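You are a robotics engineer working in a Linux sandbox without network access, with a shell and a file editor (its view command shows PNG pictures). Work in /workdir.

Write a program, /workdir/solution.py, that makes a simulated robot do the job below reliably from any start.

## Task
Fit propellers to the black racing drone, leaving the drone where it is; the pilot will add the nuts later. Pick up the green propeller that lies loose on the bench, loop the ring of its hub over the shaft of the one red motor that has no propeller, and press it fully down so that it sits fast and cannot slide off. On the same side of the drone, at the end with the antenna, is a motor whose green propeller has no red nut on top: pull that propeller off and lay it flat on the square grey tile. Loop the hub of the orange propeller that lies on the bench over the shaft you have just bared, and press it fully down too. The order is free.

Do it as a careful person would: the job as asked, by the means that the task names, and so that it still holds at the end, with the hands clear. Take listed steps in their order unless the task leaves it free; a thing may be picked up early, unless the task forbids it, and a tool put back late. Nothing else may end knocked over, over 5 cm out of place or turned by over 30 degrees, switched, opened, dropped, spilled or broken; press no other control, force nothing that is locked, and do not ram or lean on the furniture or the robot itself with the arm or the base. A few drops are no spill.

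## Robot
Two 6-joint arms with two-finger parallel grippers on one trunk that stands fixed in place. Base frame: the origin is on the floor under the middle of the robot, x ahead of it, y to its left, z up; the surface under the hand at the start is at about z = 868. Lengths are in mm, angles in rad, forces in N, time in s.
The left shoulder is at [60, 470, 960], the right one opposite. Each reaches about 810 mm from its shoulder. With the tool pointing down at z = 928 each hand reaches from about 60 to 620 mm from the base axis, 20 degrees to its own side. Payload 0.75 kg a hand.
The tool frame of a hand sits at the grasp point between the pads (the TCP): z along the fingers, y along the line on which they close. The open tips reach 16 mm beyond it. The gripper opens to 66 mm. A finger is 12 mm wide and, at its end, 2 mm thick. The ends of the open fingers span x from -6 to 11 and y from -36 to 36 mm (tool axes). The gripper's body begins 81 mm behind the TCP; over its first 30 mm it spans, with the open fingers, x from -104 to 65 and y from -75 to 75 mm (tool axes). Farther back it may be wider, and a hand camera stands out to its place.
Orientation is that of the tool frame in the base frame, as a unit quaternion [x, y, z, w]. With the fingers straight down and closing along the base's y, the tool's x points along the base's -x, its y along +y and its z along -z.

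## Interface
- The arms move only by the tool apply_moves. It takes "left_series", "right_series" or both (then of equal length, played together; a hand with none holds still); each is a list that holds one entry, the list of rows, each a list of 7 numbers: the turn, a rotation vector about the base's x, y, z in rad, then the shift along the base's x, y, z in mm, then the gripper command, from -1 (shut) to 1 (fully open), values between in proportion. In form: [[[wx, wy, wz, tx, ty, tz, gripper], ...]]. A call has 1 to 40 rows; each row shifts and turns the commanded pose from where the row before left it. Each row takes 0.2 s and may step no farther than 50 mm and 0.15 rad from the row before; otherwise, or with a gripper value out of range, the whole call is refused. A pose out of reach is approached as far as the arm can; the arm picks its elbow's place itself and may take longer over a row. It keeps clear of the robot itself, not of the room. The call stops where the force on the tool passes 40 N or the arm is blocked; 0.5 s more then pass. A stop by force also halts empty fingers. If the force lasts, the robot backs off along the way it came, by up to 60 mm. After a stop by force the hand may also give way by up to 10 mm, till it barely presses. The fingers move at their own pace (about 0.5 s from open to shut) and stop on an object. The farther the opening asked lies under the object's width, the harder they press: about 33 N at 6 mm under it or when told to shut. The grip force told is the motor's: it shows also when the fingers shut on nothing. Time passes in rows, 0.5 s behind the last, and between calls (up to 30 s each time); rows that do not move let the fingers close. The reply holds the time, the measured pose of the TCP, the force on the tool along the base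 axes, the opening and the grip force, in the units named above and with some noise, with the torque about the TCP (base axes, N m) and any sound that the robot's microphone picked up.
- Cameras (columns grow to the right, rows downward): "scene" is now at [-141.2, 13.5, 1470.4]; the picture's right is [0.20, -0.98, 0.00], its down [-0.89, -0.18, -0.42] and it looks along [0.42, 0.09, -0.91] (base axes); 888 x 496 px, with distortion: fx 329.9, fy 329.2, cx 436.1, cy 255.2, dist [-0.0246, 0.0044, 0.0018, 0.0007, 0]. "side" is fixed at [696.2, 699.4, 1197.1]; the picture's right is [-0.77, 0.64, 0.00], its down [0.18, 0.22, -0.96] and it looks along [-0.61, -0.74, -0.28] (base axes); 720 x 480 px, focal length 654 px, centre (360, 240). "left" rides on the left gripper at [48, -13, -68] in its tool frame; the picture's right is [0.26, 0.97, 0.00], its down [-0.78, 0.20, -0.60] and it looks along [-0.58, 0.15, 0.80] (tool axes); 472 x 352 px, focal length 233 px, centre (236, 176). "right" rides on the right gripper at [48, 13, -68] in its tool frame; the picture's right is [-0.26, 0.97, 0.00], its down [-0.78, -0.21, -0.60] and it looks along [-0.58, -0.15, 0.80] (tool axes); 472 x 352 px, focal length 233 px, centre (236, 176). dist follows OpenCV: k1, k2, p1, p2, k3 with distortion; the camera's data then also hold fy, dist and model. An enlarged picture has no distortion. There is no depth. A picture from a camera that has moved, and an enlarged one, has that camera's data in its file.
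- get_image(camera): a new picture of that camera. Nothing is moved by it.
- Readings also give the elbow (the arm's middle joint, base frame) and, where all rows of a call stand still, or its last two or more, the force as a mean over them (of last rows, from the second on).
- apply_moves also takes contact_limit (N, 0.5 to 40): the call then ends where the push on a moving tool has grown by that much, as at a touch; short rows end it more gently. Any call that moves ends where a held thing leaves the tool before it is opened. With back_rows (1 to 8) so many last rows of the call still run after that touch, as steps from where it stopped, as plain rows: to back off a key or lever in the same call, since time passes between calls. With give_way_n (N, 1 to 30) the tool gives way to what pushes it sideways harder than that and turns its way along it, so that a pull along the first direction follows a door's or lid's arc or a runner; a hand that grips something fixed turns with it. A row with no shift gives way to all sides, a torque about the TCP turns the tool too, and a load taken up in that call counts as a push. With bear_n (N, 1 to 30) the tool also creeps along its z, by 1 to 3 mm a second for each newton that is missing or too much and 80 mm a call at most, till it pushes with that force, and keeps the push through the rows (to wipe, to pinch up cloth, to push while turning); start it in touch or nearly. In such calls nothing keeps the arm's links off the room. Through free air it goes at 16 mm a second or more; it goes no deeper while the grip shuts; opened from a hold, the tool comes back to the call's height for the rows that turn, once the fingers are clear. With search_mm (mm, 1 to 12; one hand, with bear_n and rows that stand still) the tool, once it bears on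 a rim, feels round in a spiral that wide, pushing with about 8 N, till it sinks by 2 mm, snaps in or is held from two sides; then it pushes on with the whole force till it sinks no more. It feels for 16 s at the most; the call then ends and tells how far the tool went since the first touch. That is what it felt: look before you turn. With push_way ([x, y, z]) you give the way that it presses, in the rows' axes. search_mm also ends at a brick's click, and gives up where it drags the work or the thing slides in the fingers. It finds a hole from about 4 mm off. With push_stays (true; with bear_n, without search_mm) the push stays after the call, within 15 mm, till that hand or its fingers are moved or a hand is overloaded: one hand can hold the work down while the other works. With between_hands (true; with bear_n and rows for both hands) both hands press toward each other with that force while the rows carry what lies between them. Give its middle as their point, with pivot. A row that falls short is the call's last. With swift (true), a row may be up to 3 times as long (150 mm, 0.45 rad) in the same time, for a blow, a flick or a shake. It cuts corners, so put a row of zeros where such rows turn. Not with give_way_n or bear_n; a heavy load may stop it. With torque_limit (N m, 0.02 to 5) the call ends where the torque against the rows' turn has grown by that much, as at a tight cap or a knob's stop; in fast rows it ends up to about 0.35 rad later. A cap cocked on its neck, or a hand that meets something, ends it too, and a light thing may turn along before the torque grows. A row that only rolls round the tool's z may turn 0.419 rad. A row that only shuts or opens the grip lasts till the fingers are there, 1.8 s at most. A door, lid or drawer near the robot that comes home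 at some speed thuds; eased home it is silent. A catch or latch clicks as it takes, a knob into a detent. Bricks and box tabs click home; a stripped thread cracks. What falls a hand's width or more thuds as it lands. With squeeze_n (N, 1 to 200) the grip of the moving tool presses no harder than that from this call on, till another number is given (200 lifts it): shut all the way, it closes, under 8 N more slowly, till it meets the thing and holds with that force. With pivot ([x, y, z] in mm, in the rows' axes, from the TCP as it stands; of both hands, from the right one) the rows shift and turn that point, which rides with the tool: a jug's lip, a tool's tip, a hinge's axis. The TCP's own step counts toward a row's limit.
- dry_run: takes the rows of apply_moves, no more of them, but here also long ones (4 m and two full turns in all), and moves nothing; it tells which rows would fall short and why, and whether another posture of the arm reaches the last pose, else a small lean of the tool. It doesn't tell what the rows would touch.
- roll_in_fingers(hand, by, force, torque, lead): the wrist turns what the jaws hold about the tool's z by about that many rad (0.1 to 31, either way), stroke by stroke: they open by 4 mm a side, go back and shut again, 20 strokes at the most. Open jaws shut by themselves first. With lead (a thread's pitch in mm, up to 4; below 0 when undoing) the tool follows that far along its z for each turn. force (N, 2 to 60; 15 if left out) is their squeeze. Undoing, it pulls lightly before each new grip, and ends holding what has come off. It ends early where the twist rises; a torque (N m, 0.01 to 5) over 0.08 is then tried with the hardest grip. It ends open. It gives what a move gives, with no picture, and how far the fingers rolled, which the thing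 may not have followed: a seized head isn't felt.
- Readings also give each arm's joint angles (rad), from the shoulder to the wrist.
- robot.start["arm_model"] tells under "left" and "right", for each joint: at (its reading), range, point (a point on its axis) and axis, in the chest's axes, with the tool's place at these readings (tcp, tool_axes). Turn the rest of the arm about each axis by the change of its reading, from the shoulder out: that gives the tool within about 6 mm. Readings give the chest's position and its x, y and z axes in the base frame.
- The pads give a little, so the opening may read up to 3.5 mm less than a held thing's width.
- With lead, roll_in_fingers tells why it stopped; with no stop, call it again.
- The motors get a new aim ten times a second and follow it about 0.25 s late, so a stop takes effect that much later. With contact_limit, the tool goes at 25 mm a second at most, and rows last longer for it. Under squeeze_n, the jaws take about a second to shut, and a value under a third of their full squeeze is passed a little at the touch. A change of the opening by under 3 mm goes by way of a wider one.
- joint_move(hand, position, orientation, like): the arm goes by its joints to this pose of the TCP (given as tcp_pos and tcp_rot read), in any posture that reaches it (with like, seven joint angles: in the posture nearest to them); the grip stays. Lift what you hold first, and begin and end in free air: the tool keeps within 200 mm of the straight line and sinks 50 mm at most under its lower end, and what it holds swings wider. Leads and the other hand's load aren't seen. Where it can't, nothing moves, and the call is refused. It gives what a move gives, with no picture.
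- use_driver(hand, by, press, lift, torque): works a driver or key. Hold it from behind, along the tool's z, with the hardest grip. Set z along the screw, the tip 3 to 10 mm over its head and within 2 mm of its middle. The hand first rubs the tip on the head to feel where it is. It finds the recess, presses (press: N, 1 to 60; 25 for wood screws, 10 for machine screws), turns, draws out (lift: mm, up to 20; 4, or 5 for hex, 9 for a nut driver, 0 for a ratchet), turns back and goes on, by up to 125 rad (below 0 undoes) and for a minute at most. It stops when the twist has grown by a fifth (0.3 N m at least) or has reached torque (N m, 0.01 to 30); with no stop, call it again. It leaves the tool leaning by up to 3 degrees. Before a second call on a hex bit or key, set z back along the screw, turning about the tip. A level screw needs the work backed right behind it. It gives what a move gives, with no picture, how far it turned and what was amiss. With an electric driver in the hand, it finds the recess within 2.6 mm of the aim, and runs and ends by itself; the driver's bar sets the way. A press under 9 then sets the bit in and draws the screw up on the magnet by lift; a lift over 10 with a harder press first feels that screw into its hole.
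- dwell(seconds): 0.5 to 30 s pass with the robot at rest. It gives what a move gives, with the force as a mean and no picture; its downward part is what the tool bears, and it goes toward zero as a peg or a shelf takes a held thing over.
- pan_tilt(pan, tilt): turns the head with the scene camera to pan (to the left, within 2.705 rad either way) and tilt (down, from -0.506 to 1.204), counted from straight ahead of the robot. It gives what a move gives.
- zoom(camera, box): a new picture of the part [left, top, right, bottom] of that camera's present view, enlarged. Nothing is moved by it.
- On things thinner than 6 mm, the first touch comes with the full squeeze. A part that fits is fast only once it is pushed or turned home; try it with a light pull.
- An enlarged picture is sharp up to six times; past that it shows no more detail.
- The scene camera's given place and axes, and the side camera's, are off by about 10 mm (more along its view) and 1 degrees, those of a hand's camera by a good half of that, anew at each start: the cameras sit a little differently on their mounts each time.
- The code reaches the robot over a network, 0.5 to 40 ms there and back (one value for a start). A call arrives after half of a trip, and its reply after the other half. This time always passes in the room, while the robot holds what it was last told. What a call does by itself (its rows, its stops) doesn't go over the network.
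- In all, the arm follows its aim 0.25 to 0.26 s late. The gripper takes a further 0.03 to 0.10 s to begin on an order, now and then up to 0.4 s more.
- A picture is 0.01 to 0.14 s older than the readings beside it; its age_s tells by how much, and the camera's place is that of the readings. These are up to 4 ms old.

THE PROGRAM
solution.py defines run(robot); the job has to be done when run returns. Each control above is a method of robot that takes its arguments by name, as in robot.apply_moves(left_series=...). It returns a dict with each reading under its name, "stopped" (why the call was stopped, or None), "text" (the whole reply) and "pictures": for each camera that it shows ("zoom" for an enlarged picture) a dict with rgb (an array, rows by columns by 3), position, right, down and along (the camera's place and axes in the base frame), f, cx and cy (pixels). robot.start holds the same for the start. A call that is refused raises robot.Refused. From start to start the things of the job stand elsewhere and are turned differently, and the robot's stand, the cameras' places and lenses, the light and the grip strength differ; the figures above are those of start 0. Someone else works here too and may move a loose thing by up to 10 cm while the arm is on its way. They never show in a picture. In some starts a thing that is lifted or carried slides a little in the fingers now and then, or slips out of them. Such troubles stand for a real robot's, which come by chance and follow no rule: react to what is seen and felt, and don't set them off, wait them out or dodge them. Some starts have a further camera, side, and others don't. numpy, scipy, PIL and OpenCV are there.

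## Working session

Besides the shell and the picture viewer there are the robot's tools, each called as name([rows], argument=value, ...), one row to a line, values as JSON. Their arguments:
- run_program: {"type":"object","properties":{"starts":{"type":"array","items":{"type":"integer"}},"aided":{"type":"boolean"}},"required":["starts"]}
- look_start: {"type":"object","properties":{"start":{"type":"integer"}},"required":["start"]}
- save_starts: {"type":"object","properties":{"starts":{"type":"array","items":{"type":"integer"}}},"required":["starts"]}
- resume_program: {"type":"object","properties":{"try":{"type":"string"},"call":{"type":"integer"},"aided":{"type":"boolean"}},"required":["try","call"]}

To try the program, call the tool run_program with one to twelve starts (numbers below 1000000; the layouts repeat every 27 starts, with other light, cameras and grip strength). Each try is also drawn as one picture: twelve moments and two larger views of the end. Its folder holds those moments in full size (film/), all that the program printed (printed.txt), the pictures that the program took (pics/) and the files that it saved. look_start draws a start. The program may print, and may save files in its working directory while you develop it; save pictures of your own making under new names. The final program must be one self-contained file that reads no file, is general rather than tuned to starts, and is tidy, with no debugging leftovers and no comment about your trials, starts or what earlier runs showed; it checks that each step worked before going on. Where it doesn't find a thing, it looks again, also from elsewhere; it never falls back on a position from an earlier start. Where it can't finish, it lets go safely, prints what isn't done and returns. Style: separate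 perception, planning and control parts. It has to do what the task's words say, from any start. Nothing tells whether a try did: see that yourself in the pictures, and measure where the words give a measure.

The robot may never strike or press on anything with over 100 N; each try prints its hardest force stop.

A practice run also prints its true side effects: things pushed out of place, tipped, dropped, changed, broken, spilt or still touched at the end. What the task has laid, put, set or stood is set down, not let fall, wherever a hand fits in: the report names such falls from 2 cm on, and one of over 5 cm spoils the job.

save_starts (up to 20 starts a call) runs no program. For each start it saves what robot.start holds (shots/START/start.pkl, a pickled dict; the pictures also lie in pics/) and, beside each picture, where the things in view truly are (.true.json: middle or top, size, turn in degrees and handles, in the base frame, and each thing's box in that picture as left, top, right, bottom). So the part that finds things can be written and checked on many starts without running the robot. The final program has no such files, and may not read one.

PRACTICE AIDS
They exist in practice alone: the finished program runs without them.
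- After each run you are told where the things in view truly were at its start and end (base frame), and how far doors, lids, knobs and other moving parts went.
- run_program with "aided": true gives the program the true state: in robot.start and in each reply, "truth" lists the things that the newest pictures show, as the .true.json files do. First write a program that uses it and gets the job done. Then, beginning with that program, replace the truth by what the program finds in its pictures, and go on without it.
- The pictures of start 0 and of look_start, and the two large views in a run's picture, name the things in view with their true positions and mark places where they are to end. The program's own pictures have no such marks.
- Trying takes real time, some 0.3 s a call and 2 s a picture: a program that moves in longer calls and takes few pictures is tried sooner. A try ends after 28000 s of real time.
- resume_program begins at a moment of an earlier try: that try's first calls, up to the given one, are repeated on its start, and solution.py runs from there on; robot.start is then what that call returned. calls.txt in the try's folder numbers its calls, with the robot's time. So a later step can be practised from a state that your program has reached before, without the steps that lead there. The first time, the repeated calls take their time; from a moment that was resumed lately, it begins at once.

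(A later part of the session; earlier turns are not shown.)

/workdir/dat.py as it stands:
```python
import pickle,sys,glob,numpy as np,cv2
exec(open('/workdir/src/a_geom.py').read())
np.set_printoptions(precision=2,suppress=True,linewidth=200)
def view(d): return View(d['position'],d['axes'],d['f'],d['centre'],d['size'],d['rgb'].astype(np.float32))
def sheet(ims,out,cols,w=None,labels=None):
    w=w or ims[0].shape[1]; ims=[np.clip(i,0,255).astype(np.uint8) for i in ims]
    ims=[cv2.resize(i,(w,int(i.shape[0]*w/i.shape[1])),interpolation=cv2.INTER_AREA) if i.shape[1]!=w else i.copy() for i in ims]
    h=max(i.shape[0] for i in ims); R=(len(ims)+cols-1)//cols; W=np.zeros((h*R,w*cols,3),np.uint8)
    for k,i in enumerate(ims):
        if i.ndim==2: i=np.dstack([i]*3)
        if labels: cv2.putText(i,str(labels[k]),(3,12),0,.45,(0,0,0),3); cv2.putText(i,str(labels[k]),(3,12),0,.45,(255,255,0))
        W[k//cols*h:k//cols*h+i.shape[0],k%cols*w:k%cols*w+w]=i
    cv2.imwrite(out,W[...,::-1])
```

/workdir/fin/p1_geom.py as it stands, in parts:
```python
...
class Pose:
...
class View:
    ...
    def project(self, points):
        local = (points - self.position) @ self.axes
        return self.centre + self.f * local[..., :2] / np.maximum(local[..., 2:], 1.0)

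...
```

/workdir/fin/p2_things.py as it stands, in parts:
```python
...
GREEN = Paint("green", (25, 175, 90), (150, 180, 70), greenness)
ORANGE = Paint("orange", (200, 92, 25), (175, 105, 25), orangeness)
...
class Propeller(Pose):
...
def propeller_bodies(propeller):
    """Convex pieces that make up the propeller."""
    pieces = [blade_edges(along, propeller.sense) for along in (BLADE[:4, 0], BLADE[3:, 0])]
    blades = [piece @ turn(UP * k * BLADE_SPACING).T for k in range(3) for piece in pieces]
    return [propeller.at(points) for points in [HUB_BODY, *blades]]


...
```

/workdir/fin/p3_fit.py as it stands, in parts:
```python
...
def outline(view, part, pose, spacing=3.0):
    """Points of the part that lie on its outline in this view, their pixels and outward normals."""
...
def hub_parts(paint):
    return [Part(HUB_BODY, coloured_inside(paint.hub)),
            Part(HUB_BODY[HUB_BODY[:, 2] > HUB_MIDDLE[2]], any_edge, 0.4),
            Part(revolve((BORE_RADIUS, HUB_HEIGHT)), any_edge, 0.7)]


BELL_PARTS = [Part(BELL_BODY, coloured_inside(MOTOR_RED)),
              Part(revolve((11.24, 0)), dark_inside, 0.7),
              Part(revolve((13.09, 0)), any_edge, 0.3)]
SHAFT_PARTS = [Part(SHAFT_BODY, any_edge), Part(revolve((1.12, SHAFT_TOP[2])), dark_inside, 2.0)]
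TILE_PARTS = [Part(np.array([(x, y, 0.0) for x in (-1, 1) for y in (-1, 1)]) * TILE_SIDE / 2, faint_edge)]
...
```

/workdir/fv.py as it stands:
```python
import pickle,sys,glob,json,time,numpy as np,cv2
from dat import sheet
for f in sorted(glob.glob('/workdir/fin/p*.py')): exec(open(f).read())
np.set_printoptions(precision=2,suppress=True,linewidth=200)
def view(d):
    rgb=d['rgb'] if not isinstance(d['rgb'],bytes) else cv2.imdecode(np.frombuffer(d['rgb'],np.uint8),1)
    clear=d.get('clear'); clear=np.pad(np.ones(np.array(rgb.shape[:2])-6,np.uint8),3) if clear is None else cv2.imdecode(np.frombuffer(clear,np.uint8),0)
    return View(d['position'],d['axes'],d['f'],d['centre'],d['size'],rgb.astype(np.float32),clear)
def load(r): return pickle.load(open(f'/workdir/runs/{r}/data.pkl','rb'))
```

View /workdir/v/a.jpg

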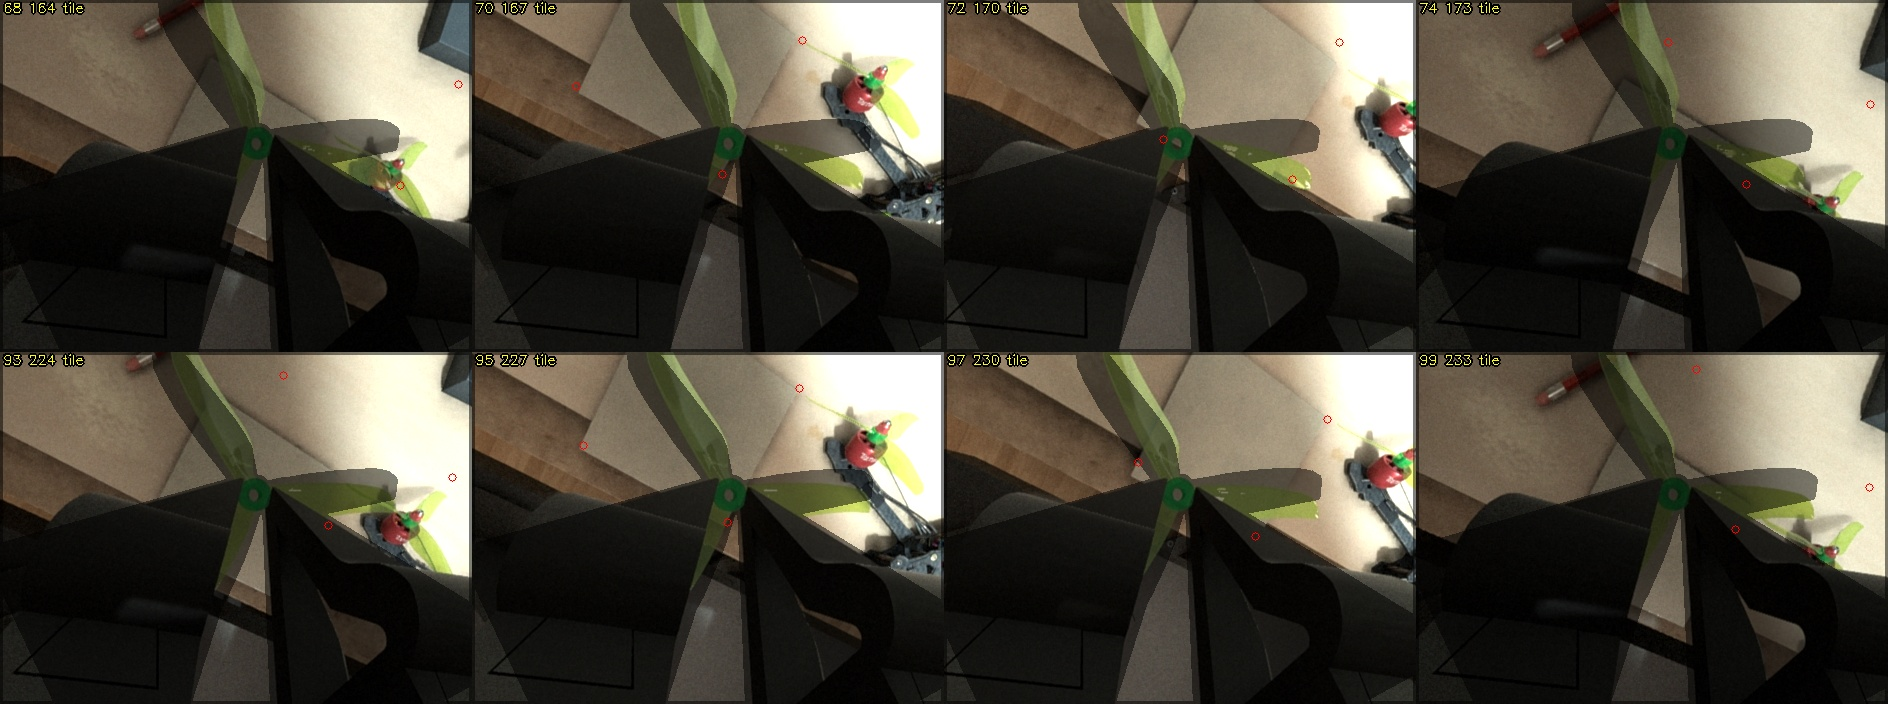

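```bash
cd /workdir; cat > show.py <<'EOF'
import sys
from fv import *
run=sys.argv[1]; D=load(run); want=sys.argv[2].split(','); cols=int(sys.argv[3]) if len(sys.argv)>3 else 4; gain=float(sys.argv[4]) if len(sys.argv)>4 else 1.2
def ok(k):
    n=int(k.split()[1])
    for w in want:
        w,_,kind=w.partition(':'); a,_,b=w.partition('-')
        if int(a)<=n<=int(b or a) and kind in k: return True
ks=[k for k in D if ok(k)]; ims=[]
for k in ks:
    d=D[k]; v=view(d); im=(np.clip(v.rgb*gain,0,255)*(.75+.25*v.clear[...,None])).astype(np.uint8); M=[]
    if 'place' in d:
        r=Pose(d['place'],d['pax']); paint=dict(green=GREEN,orange=ORANGE).get(d['paint'])
        parts=hub_parts(paint) if 'hub' in k else BELL_PARTS+SHAFT_PARTS if 'motor' in k else BELL_PARTS if 'bell' in k else TILE_PARTS if 'tile' in k else []
        M=[p for part in parts for p in outline(v,part,r,8)[1]]
        if 'blades' in k: M=v.project(np.vstack(propeller_bodies(Propeller(r.place,r.axes,0,paint,d['sense']))[1:]))
    for p in M: cv2.circle(im,tuple(np.round((p-.5)*16).astype(int).tolist()),14,(0,0,255),-1,cv2.LINE_AA,4)
    ims.append(im)
sheet(ims,'v/a.jpg',cols,472 if cols>2 else 888,labels=[k.split(' ',1)[1] for k in ks])
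EOF
python show.py 024_start0 125,129,140,144,146,148,150,158 4 1.3; grep -E "load err|grip 9|roll|fingers|blades" runs/024_start1/log.txt | cut -c1-90 | awk '!/load err/ || ++n%8==1'
```

```text
#21   fingers [-1.05  2.22  4.1 ] q 0.68 66.1 17.4
#25   blades 63.0 sense -1 q 0.72
#25   roll -54
#44   grip 9.0 12.3 14.4
#45   load err [-0.36  0.15  0.73] tilt [30.1 -1.3] w 12.3 14.4
#76   load err [0.29 0.15 0.99] tilt [29.7  0.1] w 11.8 13.6
#127   fingers [-1.92 -3.49  5.19] q 0.64 66.1 17.4
#131   blades 3.5 sense 1 q 0.77
#131   roll 10
#149   grip 9.0 12.3 15.7
#159   load err [ 0.03 -0.04  0.75] tilt [31.6 -1.3] w 11.5 13.4
#199   blades 63.0 sense 1 q 0.92
#199   roll -25
#234   grip 9.0 11.2 12.4
#237 TROUBLE the orange propeller has left the fingers
#249   blades 47.5 sense 1 q 0.92
#249   roll -40
#269   grip 9.0 12.0 14.6
#275   load err [ 0.69 -0.01  3.57] tilt [33.6 -0.4] w 10.9 11.4
#303   blades 40.0 sense 1 q 0.90
#303   roll -46
#321   grip 9.0 12.6 15.5
#344   load err [0.54 0.23 0.98] tilt [31.4 -0.8] w 11.8 14.1
#376   load err [0.49 0.05 1.  ] tilt [31.5 -0.4] w 11.8 14.2
```

View /workdir/v/a.jpg

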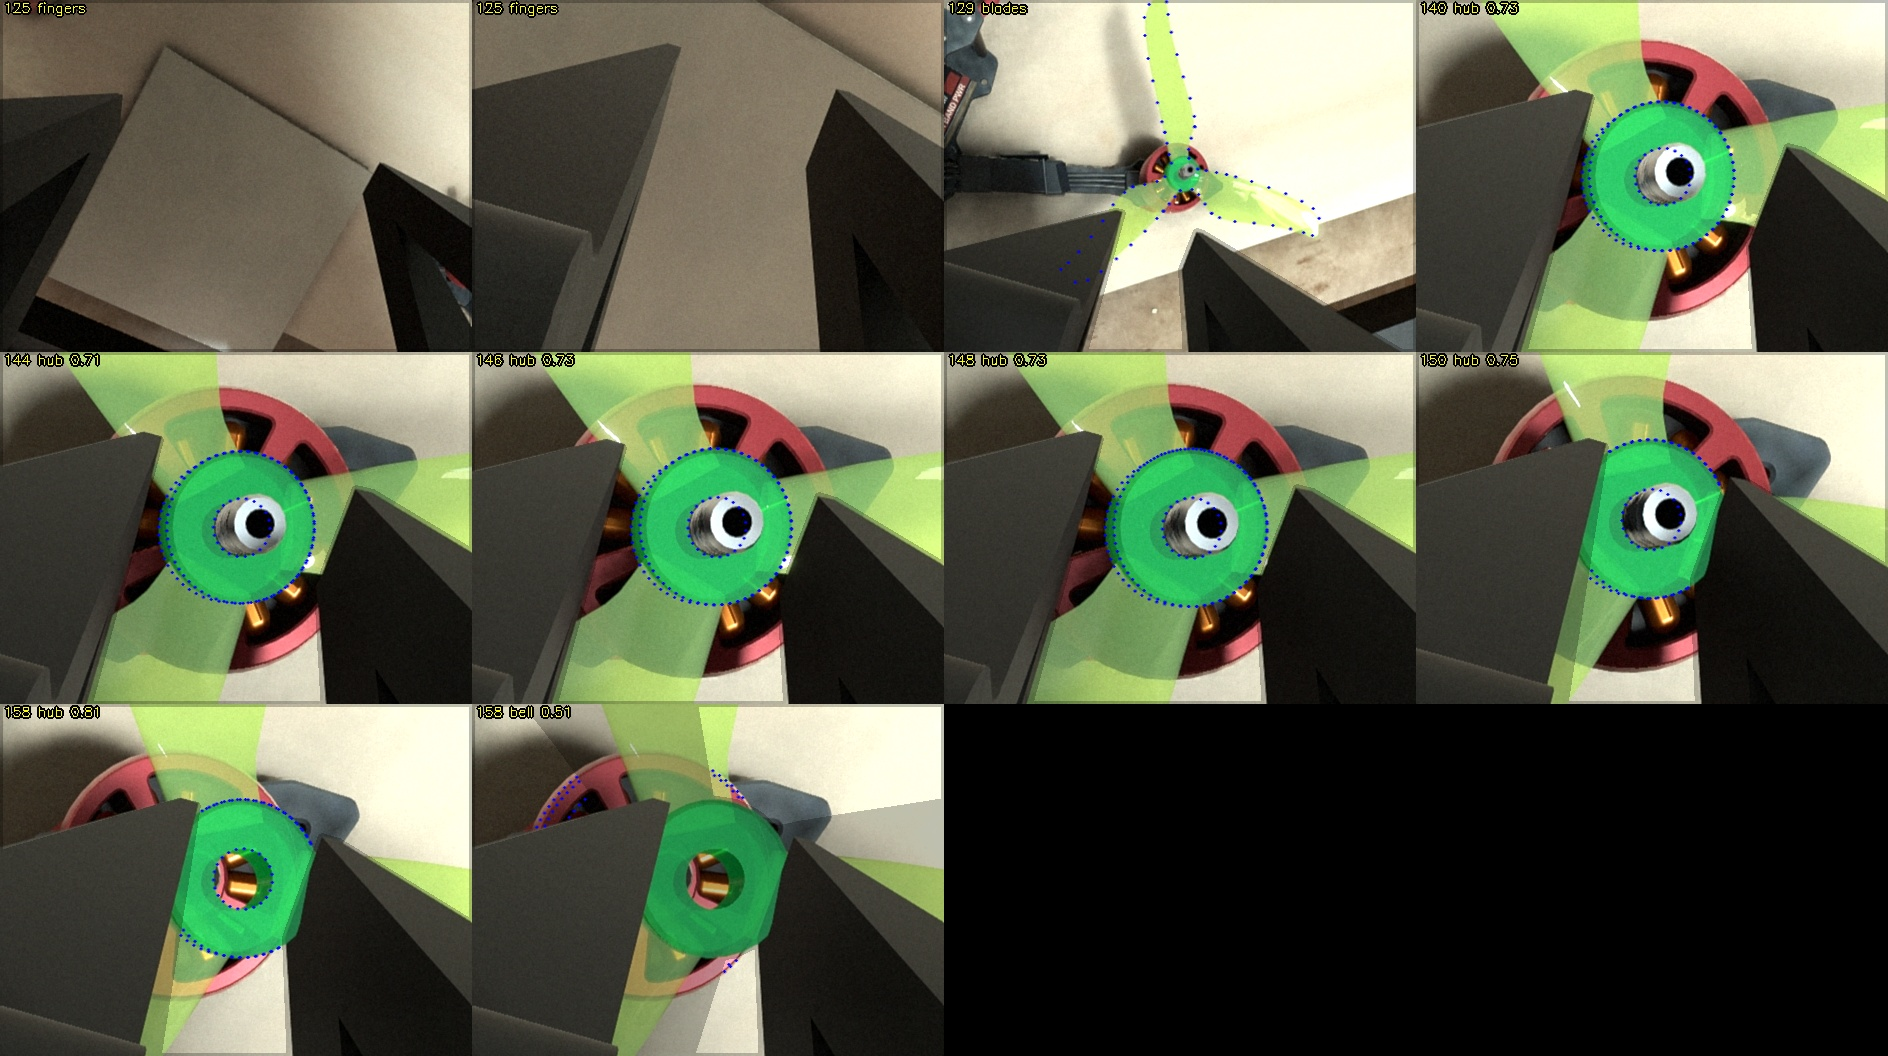

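```bash
cd /workdir; awk '/^#2(0[0-9]|1[0-9]|2[0-9]|3[0-7]|6[0-9]|7[0-7]) /' runs/024_start1/log.txt | cut -c1-110 | grep -v "props \[" | head -120;  python show.py 024_start1 199,215,233,235,237,249,268,270,272,275-277 4 1.2
```

```text
#200   travel right [ 403. -230.  914.] miss [-2.2  1.7 -1.6] rot 0.5
#201   hub [ 398.94 -227.06  868.4 ] tilt [-1.2 -0.4] q 0.71
#202   travel right [ 399. -227.  895.] miss [ 1.4 -0.8  1.6] rot 0.2
#203   hub [ 397.93 -225.7   868.93] tilt [-2.2 -0.8] q 0.67
#204     nudge [-2.6  2.  -7.1] got [-2.9  2.4 -9. ] F [ 0.7 -0.5  6.3]
#205     nudge [ 0.2 -0.3  1.9] got [-1.6 -2.1 -0.2] F [-6.8 -7.4 -3.8]
#206   hub [ 397.86 -225.09  869.22] tilt [-1.7 -1.3] q 0.69
#207     nudge [ 2.2  2.4 -4.5] got [ 4.1  3.5 -2.5] F [0.8 1.4 7.3]
#208     nudge [-2.  -1.1 -2. ] got [-1.7  0.5 -1.3] F [2.6 2.  5.8]
#209     nudge [-0.3 -1.6 -0.7] got [-1.  -1.2 -1. ] F [1.4 2.8 0.1]
#210   hub [ 397.17 -224.71  868.93] tilt [-1.9 -0.7] q 0.75
#211     nudge [ 0.1  0.2 -4. ] got [ 1.5  0.3 -2.6] F [2.  2.6 6.3]
#212     nudge [-1.4 -0.1 -1.4] got [-0.2 -0.6 -2.1] F [3.1 0.6 5.8]
#213     nudge [-1.2  0.5  0.7] got [-3.7 -0.5 -1.5] F [-4.2 -6.2 -3.1]
#214   hub [ 397.01 -224.23  869.05] tilt [-1.  -1.5] q 0.71
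#215     nudge [ 2.6  1.5 -0.6] got [ 1.7  1.4 -2.6] F [-9.4 -9.1  2.9]
#216   hub [ 396.85 -224.28  869.13] tilt [-0.6 -0.9] q 0.75
#217     nudge [ 0.7  0.1 -0.7] got [3.  1.2 1. ] F [1.5 2.4 6.8]
#218   hub [ 396.94 -224.18  868.93] tilt [-0.5 -1.2] q 0.73
#219     nudge [-0.1 -0.3 15. ] got [-0.5 -2.3 13.1] F [ -1.   -0.5 -10.8]
#220   hub [ 398.11 -225.63  868.95] tilt [-0.2 -0.3] q 0.76
#221     nudge [-0.6 -0.2  1.7] got [ 0.  -0.1  2.6] F [ 2.5  1.5 -8.9]
#222     nudge [-0.6 -0.1 -0.9] got [0.4 0.8 1.9] F [ 7.8  7.8 -2.4]
#223   hub [ 398.33 -225.89  869.41] tilt [-0.3 -0.1] q 0.76
#224     nudge [-0.8 -1.1 -9.3] got [-0.4  0.4 -6.3] F [2.6 3.8 6.5]
#225     nudge [-0.4 -1.5 -3. ] got [ 0.7 -1.7 -4.1] F [-0.2  2.5  6.6]
#226     nudge [-1.1  0.3  1.1] got [-2.5 -1.8 -1.7] F [-6.  -7.7 -3.4]
#227   hub [ 397.4  -224.57  868.72] tilt [-0.7 -1.6] q 0.68
#228     nudge [ 0.4  3.1 -1.9] got [ 0.2  3.  -2.5] F [-6.8 -7.9  3. ]
#229   hub [ 397.27 -224.56  869.06] tilt [-0.6 -1.3] q 0.74
#230     nudge [ 0.2  0.2 -2. ] got [ 1.8  1.  -0.2] F [0.9 3.3 7.8]
#231   hub [ 397.06 -224.48  869.04] tilt [-0.1 -1.5] q 0.72
#232     nudge [-1.8 -0.6 -4.4] got [-0.2 -0.5 -2.9] F [2.5 1.2 7.3]
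#233   hub [ 396.96 -224.13  869.06] tilt [ 0.5 -1.6] q 0.71
#234   grip 9.0 11.2 12.4
#235   hub [ 399.89 -223.73  869.22] tilt [ 0.1 -2.1] q 0.70
#235   load err [ 1.32 -0.04  2.29] tilt [31.4  2.2] w 11.2 12.4
#235 LIFT t=300 front left mot [236. 135. 889.] rear left prop [350. 430. 879.] rear left moto [352.  18. 889.
#236 STOP stopped in row 7 (right hand): the held thing left the tool; the commanded pose is now the measured 
#236 TROUBLE the right arm was stopped: stopped in row 7 (right hand): the held thing left the tool; the comma
#237   hub [ 399.53 -225.97  869.23] tilt [0.2 2. ] q 0.71
#237 TROUBLE the orange propeller has left the fingers
#260   hub [ 400.14 -224.01  869.78] tilt [-1.9 -1.1] q 0.69
#261     nudge [ 1.2  0.1 -3.1] got [ 3.6  1.  -0.8] F [-0.1  2.9  7. ]
#262     nudge [-2.4 -0.9 -2.3] got [-0.  -0.7 -1.4] F [2.4 0.6 6.3]
#263     nudge [-2.4 -0.2 -0.9] got [-3.8 -0.  -1.9] F [ 4.5  2.1 -0.4]
#264   hub [ 399.9  -223.54  869.64] tilt [-1.9 -1.2] q 0.66
#265     nudge [ 1.2  0.3 -2.2] got [ 2.   1.1 -2.9] F [0.7 2.  6.9]
#266   hub [ 399.79 -223.38  869.68] tilt [-1.3 -2. ] q 0.70
#267     nudge [-0.7 -0.6 -1.9] got [ 0.6  0.  -0.7] F [-0.7  2.4  8. ]
#268   hub [ 400.21 -223.3   869.66] tilt [-1.3 -1.7] q 0.68
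#269   grip 9.0 12.0 14.6
#270   hub [ 402.37 -223.53  869.81] tilt [-2.   1.9] q 0.74
#270   load err [0.88 0.14 1.35] tilt [30.6 -3.2] w 12.0 14.6
#270 LIFT t=335 front left mot [236. 135. 889.] rear left prop [350. 430. 879.] rear left moto [352.  18. 889.
#271     nudge [ 0.  0. 10.] got [-1.8 -2.1  8.9] F [ -1.1  -0.6 -11. ]
#272   hub [ 400.68 -225.54  878.7 ] tilt [-1.9  1.2] q 0.76
#272   load err [0.97 0.09 1.43] tilt [29.  -0.7] w 11.8 13.1
#273   travel right [ 400. -225.  951.] miss [ 2.4  1.  -1.8] rot 0.2
#273 FIND_MOTOR t=339 front left mot [236. 135. 889.] rear left prop [350. 430. 879.] rear left moto [352.  18
#274   travel right [329.  -7. 956.] miss [ 1.8 -1.9 12.7] rot 1.8
#275   hub [330.73  -8.5  961.51] tilt [3.  0.2] q 0.78
#275   load err [ 0.69 -0.01  3.57] tilt [33.6 -0.4] w 10.9 11.4
#276   bare [] {} (356,11 0.25)
#277   motor [351.88  19.5  898.04] tilt [-3.1  1.6] q 0.51
#277 TROUBLE the orange hub does not go over the shaft
```

View /workdir/v/a.jpg

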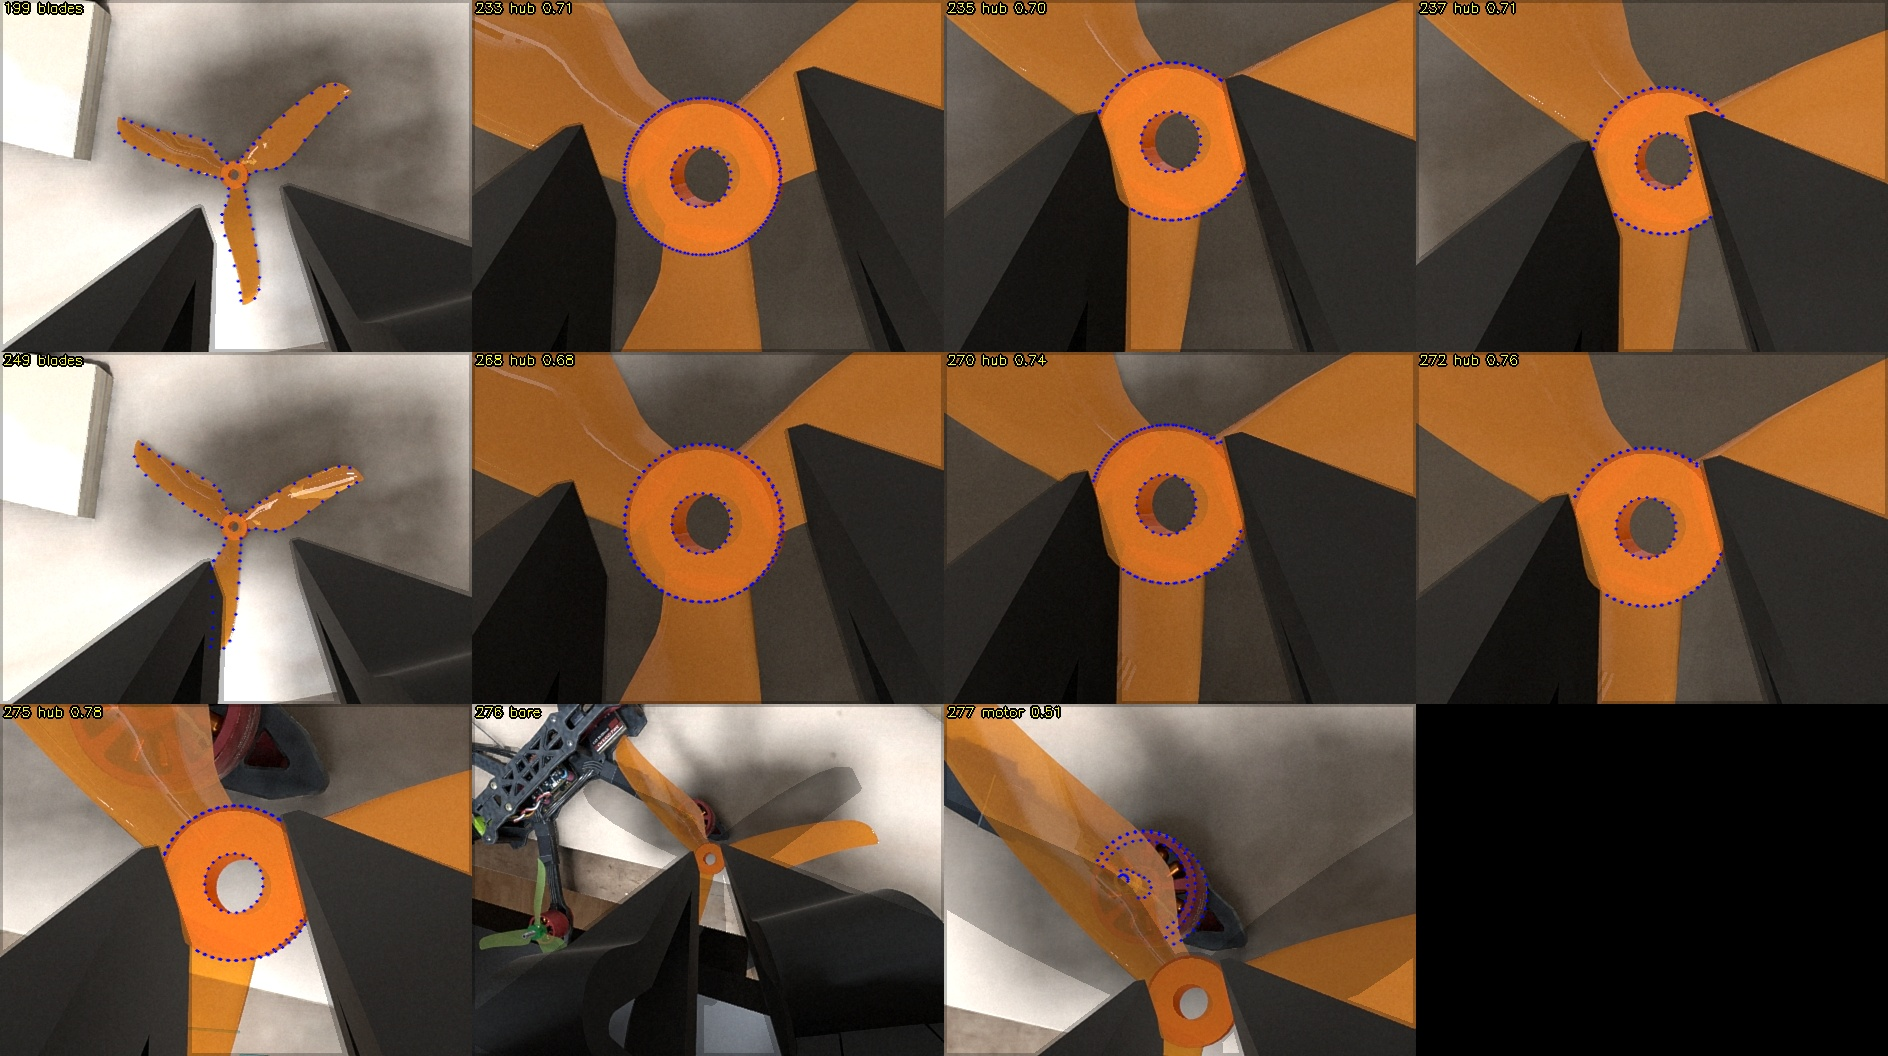

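```bash
cd /workdir; python show.py 024_start0 40-47:hub 4 1.2; cp v/a.jpg v/b.jpg; python show.py 024_start1 41-47:hub,146-150:hub,319-324:hub 4 1.2; python -c "
import cv2,numpy as np
a=cv2.imread('v/b.jpg');b=cv2.imread('v/a.jpg');cv2.imwrite('v/a.jpg',cv2.resize(np.vstack([a,b]),None,fx=.8,fy=.8,interpolation=cv2.INTER_AREA))"; grep -E "load err|grip 9" runs/024_start0/log.txt | grep -A1 "grip 9" | grep load | cut -c1-90
```

```text
#45   load err [ 1.06 -0.    1.28] tilt [30.9 -1.8] w 12.3 16.3
#150   load err [ 0.09 -0.18  1.62] tilt [29.7  1.1] w 10.9 14.3
#218   load err [-0.18 -0.24  0.35] tilt [32.   2.1] w 12.3 18.5
#293   load err [-0.53 -0.15  0.54] tilt [31.1  1.2] w 12.0 15.7
#350   load err [ 0.69 -0.15  0.31] tilt [31.1  1.2] w 12.0 16.1
#409   load err [-0.74 -0.16  0.45] tilt [31.1  1. ] w 12.0 18.4
#469   load err [ 1.36 -0.01  1.22] tilt [30.8 -1. ] w 12.3 18.0
#602   load err [-0.78 -0.14  0.56] tilt [31.   1.8] w 12.0 18.0
#662   load err [ 0.03 -0.16  0.48] tilt [31.2  1.8] w 12.0 18.6
#722   load err [ 0.58 -0.13  0.55] tilt [31.2  1.3] w 12.0 18.9
#798   load err [-0.41 -0.14  0.69] tilt [31.6  1.9] w 12.0 18.5
#858   load err [-0.29 -0.12  0.47] tilt [30.9  1.1] w 12.3 18.2
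```

View /workdir/v/a.jpg

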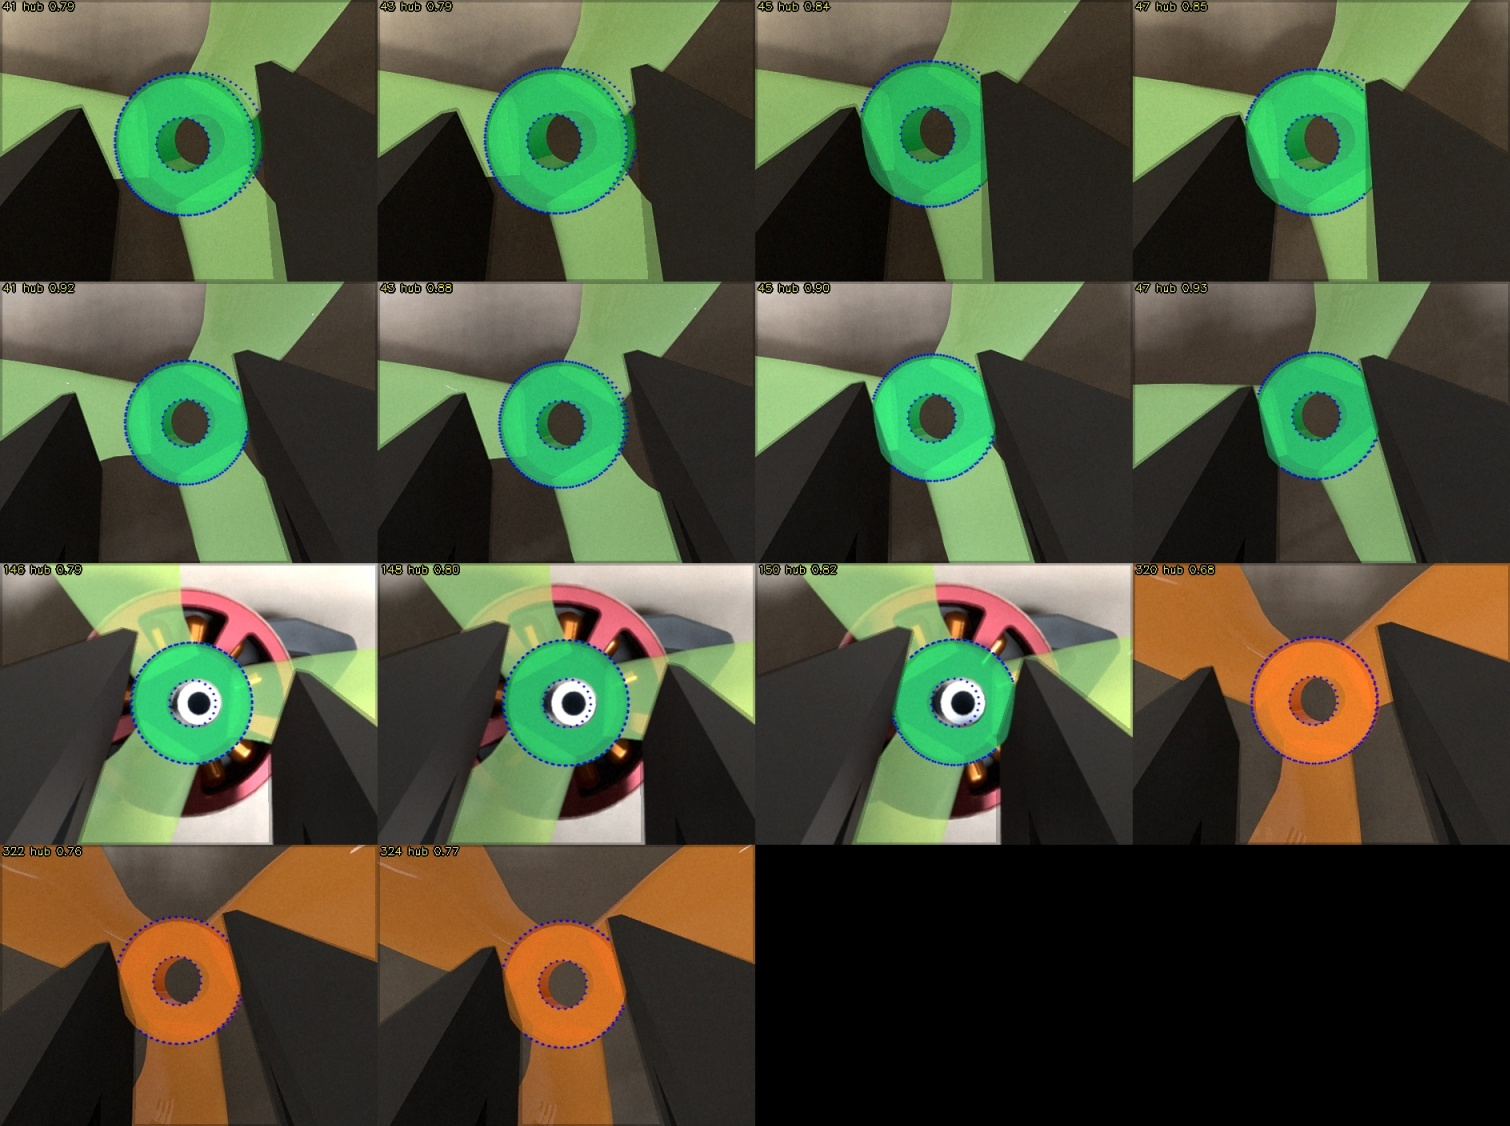

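```bash
cd /workdir; cat > cr.py <<'EOF'
import sys,re
for r in sys.argv[1:]:
    out=''
    for l in open(f'/workdir/runs/{r}/log.txt'):
        if 'LOOP_OVER' in l: out+='\n'+r[4:]+' '+l.split()[0]+': '
        m=re.search(r'beside \[\s*(\S+)\s+(\S+?)\s*\] above (\S+)',l)
        if m: out+='%s|%.1f '%(m[3],(float(m[1])**2+float(m[2])**2)**.5)
        m=re.search(r'ring moved \[(.*)\] q (\S+)',l)
        if m: a=[float(x) for x in m[1].split()]; out+='[%.1f q%s] '%((a[0]**2+a[1]**2)**.5,m[2][1:])
    print(out)
EOF
python cr.py 024_start0 024_start1; grep -E "^#(9[0-9]|10[0-9]|11[0-4]) " runs/024_start1/log.txt | grep -v -E "beside|ring|load err" | cut -c1-140 | tail -22;  grep -E "^#(39[0-9]|40[0-4]) " runs/024_start1/log.txt | grep -v -E "beside|ring|load err" | cut -c1-140 | tail -22; python show.py 024_start0 552,528,536:hub 4; cp v/a.jpg v/b.jpg;  python show.py 024_start1 113-114,335-340,360-362,384-388,403-404 4; python -c "
import cv2,numpy as np
a=cv2.imread('v/b.jpg');b=cv2.imread('v/a.jpg');cv2.imwrite('v/a.jpg',cv2.resize(np.vstack([a,b]),None,fx=.8,fy=.8,interpolation=cv2.INTER_AREA))"
```

```text
[0.1 q.00] 
start0 #62: [0.1 q.82] 2.0|1.4 2.4|0.8 3.0|0.3 [0.4 q.76] 3.0|0.2 2.9|0.2 2.4|0.2 [0.2 q.77] 2.2|0.1 1.8|0.0 1.2|0.1 [0.1 q.89] 1.1|0.2 0.8|0.3 0.5|0.2 [0.2 q.91] 0.3|0.2 0.3|0.1 0.1|0.1 [0.3 q.93] -0.3|0.2 -0.8|0.3 -1.1|0.2 [0.3 q.95] -1.2|0.3 -1.3|0.2 -1.2|0.2 [0.3 q.96] -1.5|0.3 -2.1|0.5 -2.1|0.5 [0.2 q.97] -2.2|0.3 -2.6|0.2 -2.8|0.0 [0.1 q.98] -3.0|0.1 [0.2 q.70] 
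start0 #487: [0.2 q.46] 3.4|1.1 3.7|0.9 3.8|0.9 [0.2 q.43] 3.7|0.9 3.7|0.8 3.7|0.7 [0.1 q.25] 3.6|0.5 3.3|0.5 3.1|0.4 [1.9 q.25] 2.8|0.3 2.9|0.3 2.6|0.1 [0.3 q.29] 2.4|0.1 1.9|0.3 1.9|0.2 [0.3 q.34] 1.6|0.1 1.3|0.3 1.1|0.4 [0.1 q.45] 1.0|0.3 1.2|0.1 1.2|0.2 [0.1 q.37] 0.8|0.1 0.3|0.2 -0.1|0.1 [0.1 q.49] -0.4|0.2 -0.6|0.1 -0.8|0.2 [0.1 q.42] -0.8|0.1 -1.0|0.1 -1.2|0.2 [0.2 q.38] -1.3|0.1 -1.7|0.1 -1.9|0.1 [0.4 q.25] -2.0|0.1 -2.2|0.2 -2.5|0.2 [0.2 q.17] -2.8|0.2 -3.0|0.1 -3.2|0.2 [0.6 q.19] -3.1|0.1 
[0.1 q.00] 
start1 #63: [0.6 q.80] 3.0|1.6 2.8|1.5 2.5|1.5 [0.3 q.81] 2.4|1.5 2.2|1.4 2.0|1.3 [0.3 q.86] 1.8|1.0 1.6|0.8 0.8|0.7 [0.2 q.97] 0.6|0.3 0.4|0.2 0.2|0.2 [0.1 q.00] 0.1|0.1 -0.2|0.1 -0.5|0.1 [0.2 q.00] -0.6|0.0 -0.7|0.2 -0.9|0.2 [0.1 q.00] -1.2|0.2 -1.7|0.1 -2.2|0.2 [0.2 q.00] -2.5|0.4 -2.7|0.3 -2.6|0.1 [0.2 q.00] -2.8|0.1 -3.0|0.1 -4.2|0.6 [0.3 q.00] -4.1|0.3 [0.1 q.84] 
start1 #339: [0.9 q.46] 3.9|1.1 3.2|0.6 2.8|0.3 [0.6 q.38] 2.3|0.1 2.1|0.2 2.0|0.3 [0.6 q.41] 1.8|0.3 1.4|0.5 1.1|0.3 [0.2 q.43] 0.9|0.1 1.0|0.1 0.7|0.1 [0.3 q.34] 0.3|0.4 0.0|0.4 0.2|0.1 [0.1 q.38] 0.2|0.1 0.0|0.2 -0.4|0.1 [0.2 q.35] -0.7|0.1 -0.9|0.1 -0.7|0.0 [0.2 q.35] -0.8|0.1 -1.0|0.2 -1.2|0.1 [0.3 q.33] -1.6|0.3 -1.7|0.2 -1.8|0.1 [0.2 q.36] -1.9|0.0 -2.1|0.1 -2.6|0.3 [0.2 q.40] -2.9|0.4 -2.9|0.4 -2.9|0.3 [0.1 q.46] -2.9|0.2 -3.0|0.2 -3.1|0.2 [0.4 q.36] -3.4|0.1 
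#92   hub [229.54 140.45 910.99] tilt [-3.6  1.8] q 0.89
#96   hub [229.82 140.99 910.7 ] tilt [-3.7  1.8] q 0.88
#100   hub [229.67 140.33 909.39] tilt [-3.4  1.8] q 0.91
#100 PRESS_HOME t=129 front left mot [233. 139. 889.] rear left prop [360.  25. 901.] rear left moto [348.  20. 889.] front left pro [232. 1
#101     nudge [ 0.1  0.3 -2.5] got [-0.   1.1 -1. ] F [ 1.6 13.4  4.1]
#102     nudge [ 0.2 -0.9 -2.5] got [ 0.3 -0.2 -0.4] F [-0.6  5.8  3.9]
#103     nudge [-0.1 -0.7 -2.5] got [ 0.2 -0.3 -2.1] F [ 0.9 15.   4.5]
#104     nudge [-0.2 -0.5 -2.5] got [-0.  -0.9 -3.3] F [ 2.  18.9  3.6]
#105     nudge [ 0.1  0.4 -2.5] got [ 0.2  0.  -2.8] F [-0.1  8.1  3.5]
#106     nudge [ 0.1  0.2 -2.5] got [ 0.7  0.7 -1.3] F [-0.7  8.3  4.9]
#107     nudge [-0.6 -0.5 -2.5] got [ 0.1 -0.3 -1.6] F [-0.5  3.5  4.3]
#108 heard: snap
#108     nudge [-0.5 -0.3 -2.5] got [ 0.2  0.3 -2.2] F [ 0.5 11.3  5.6]
#109     nudge [-0.7 -0.6 -1.5] got [ 0.1 -0.4 -0.6] F [-0.1 -5.1  1.6]
#109 LET_GO t=144 front left mot [236. 138. 887.] rear left prop [362.  25. 902.] rear left moto [351.  20. 889.] front left pro [234. 150. 
#110   grip 18.5 18.8 0.2
#111     nudge [0.9 0.6 5.2] got [-0.4  0.2  4.9] F [ -4.2 -29.7  -3. ]
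#112     nudge [ 0.3  0.6 15.3] got [ 0.1  0.6 16.1] F [ -4.3 -26.6  -5. ]
#113   hub [233.19 139.85 895.56] tilt [-3.5  1.6] q 0.88
#114   bell [233.42 139.66 895.42] tilt [-3.8  1.7] q 0.52
#114   HEIGHT -1.037297897161745
#390     nudge [-0.8 -1.  -2.5] got [ 0.   0.2 -0.4] F [0.3 6.  5.2]
#391     nudge [-0.8 -1.2 -2.5] got [-0.1 -0.3 -0.8] F [1.3 5.3 4.2]
#392     nudge [-0.6 -1.  -2.5] got [-0.2 -1.1 -2.8] F [2.3 7.2 4.4]
#393     nudge [-0.2  0.1 -2.5] got [ 0.3  0.5 -1.7] F [1.5 4.8 6.2]
#394     nudge [-0.5 -0.5 -2.5] got [-0.2 -0.3 -1.9] F [1.5 5.  6.3]
#395     nudge [-0.2 -0.3 -2.5] got [ 0.1 -0.1 -0.9] F [-0.5  3.3  5.9]
#396     nudge [-0.2 -0.2 -2.5] got [ 0.3 -0.  -2.1] F [-0.5  1.8  5.3]
#397     nudge [-0.4 -0.3 -2.5] got [ 0.3 -0.5 -2.2] F [-1.3 -0.6  5. ]
#398 heard: snap
#398     nudge [-0.6  0.2 -2.5] got [0.7 0.1 0.1] F [0.6 0.2 8. ]
#399     nudge [-1.3  0.1 -1.6] got [0.  0.1 0. ] F [-0.2  0.5  7.1]
#399 LET_GO t=518 front left mot [237. 134. 889.] rear left prop [350. 430. 879.] rear left moto [354.  18. 889.] front left pro [237. 146. 
#400   grip 18.5 19.0 0.7
#401     nudge [ 0.3 -0.5  6.3] got [-1.1 -2.1  5.7] F [ -5.9 -15.2  -4.6]
#402     nudge [ 0.5  2.  15.6] got [ 1.1  3.2 19.1] F [-2.2 -7.8 -7.8]
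#403   hub [352.67  20.3  898.01] tilt [-3.5  1.6] q 0.58
#404   bell [352.88  20.23 894.72] tilt [-3.7  1.7] q 0.56
#404   HEIGHT 2.092734756460656
```

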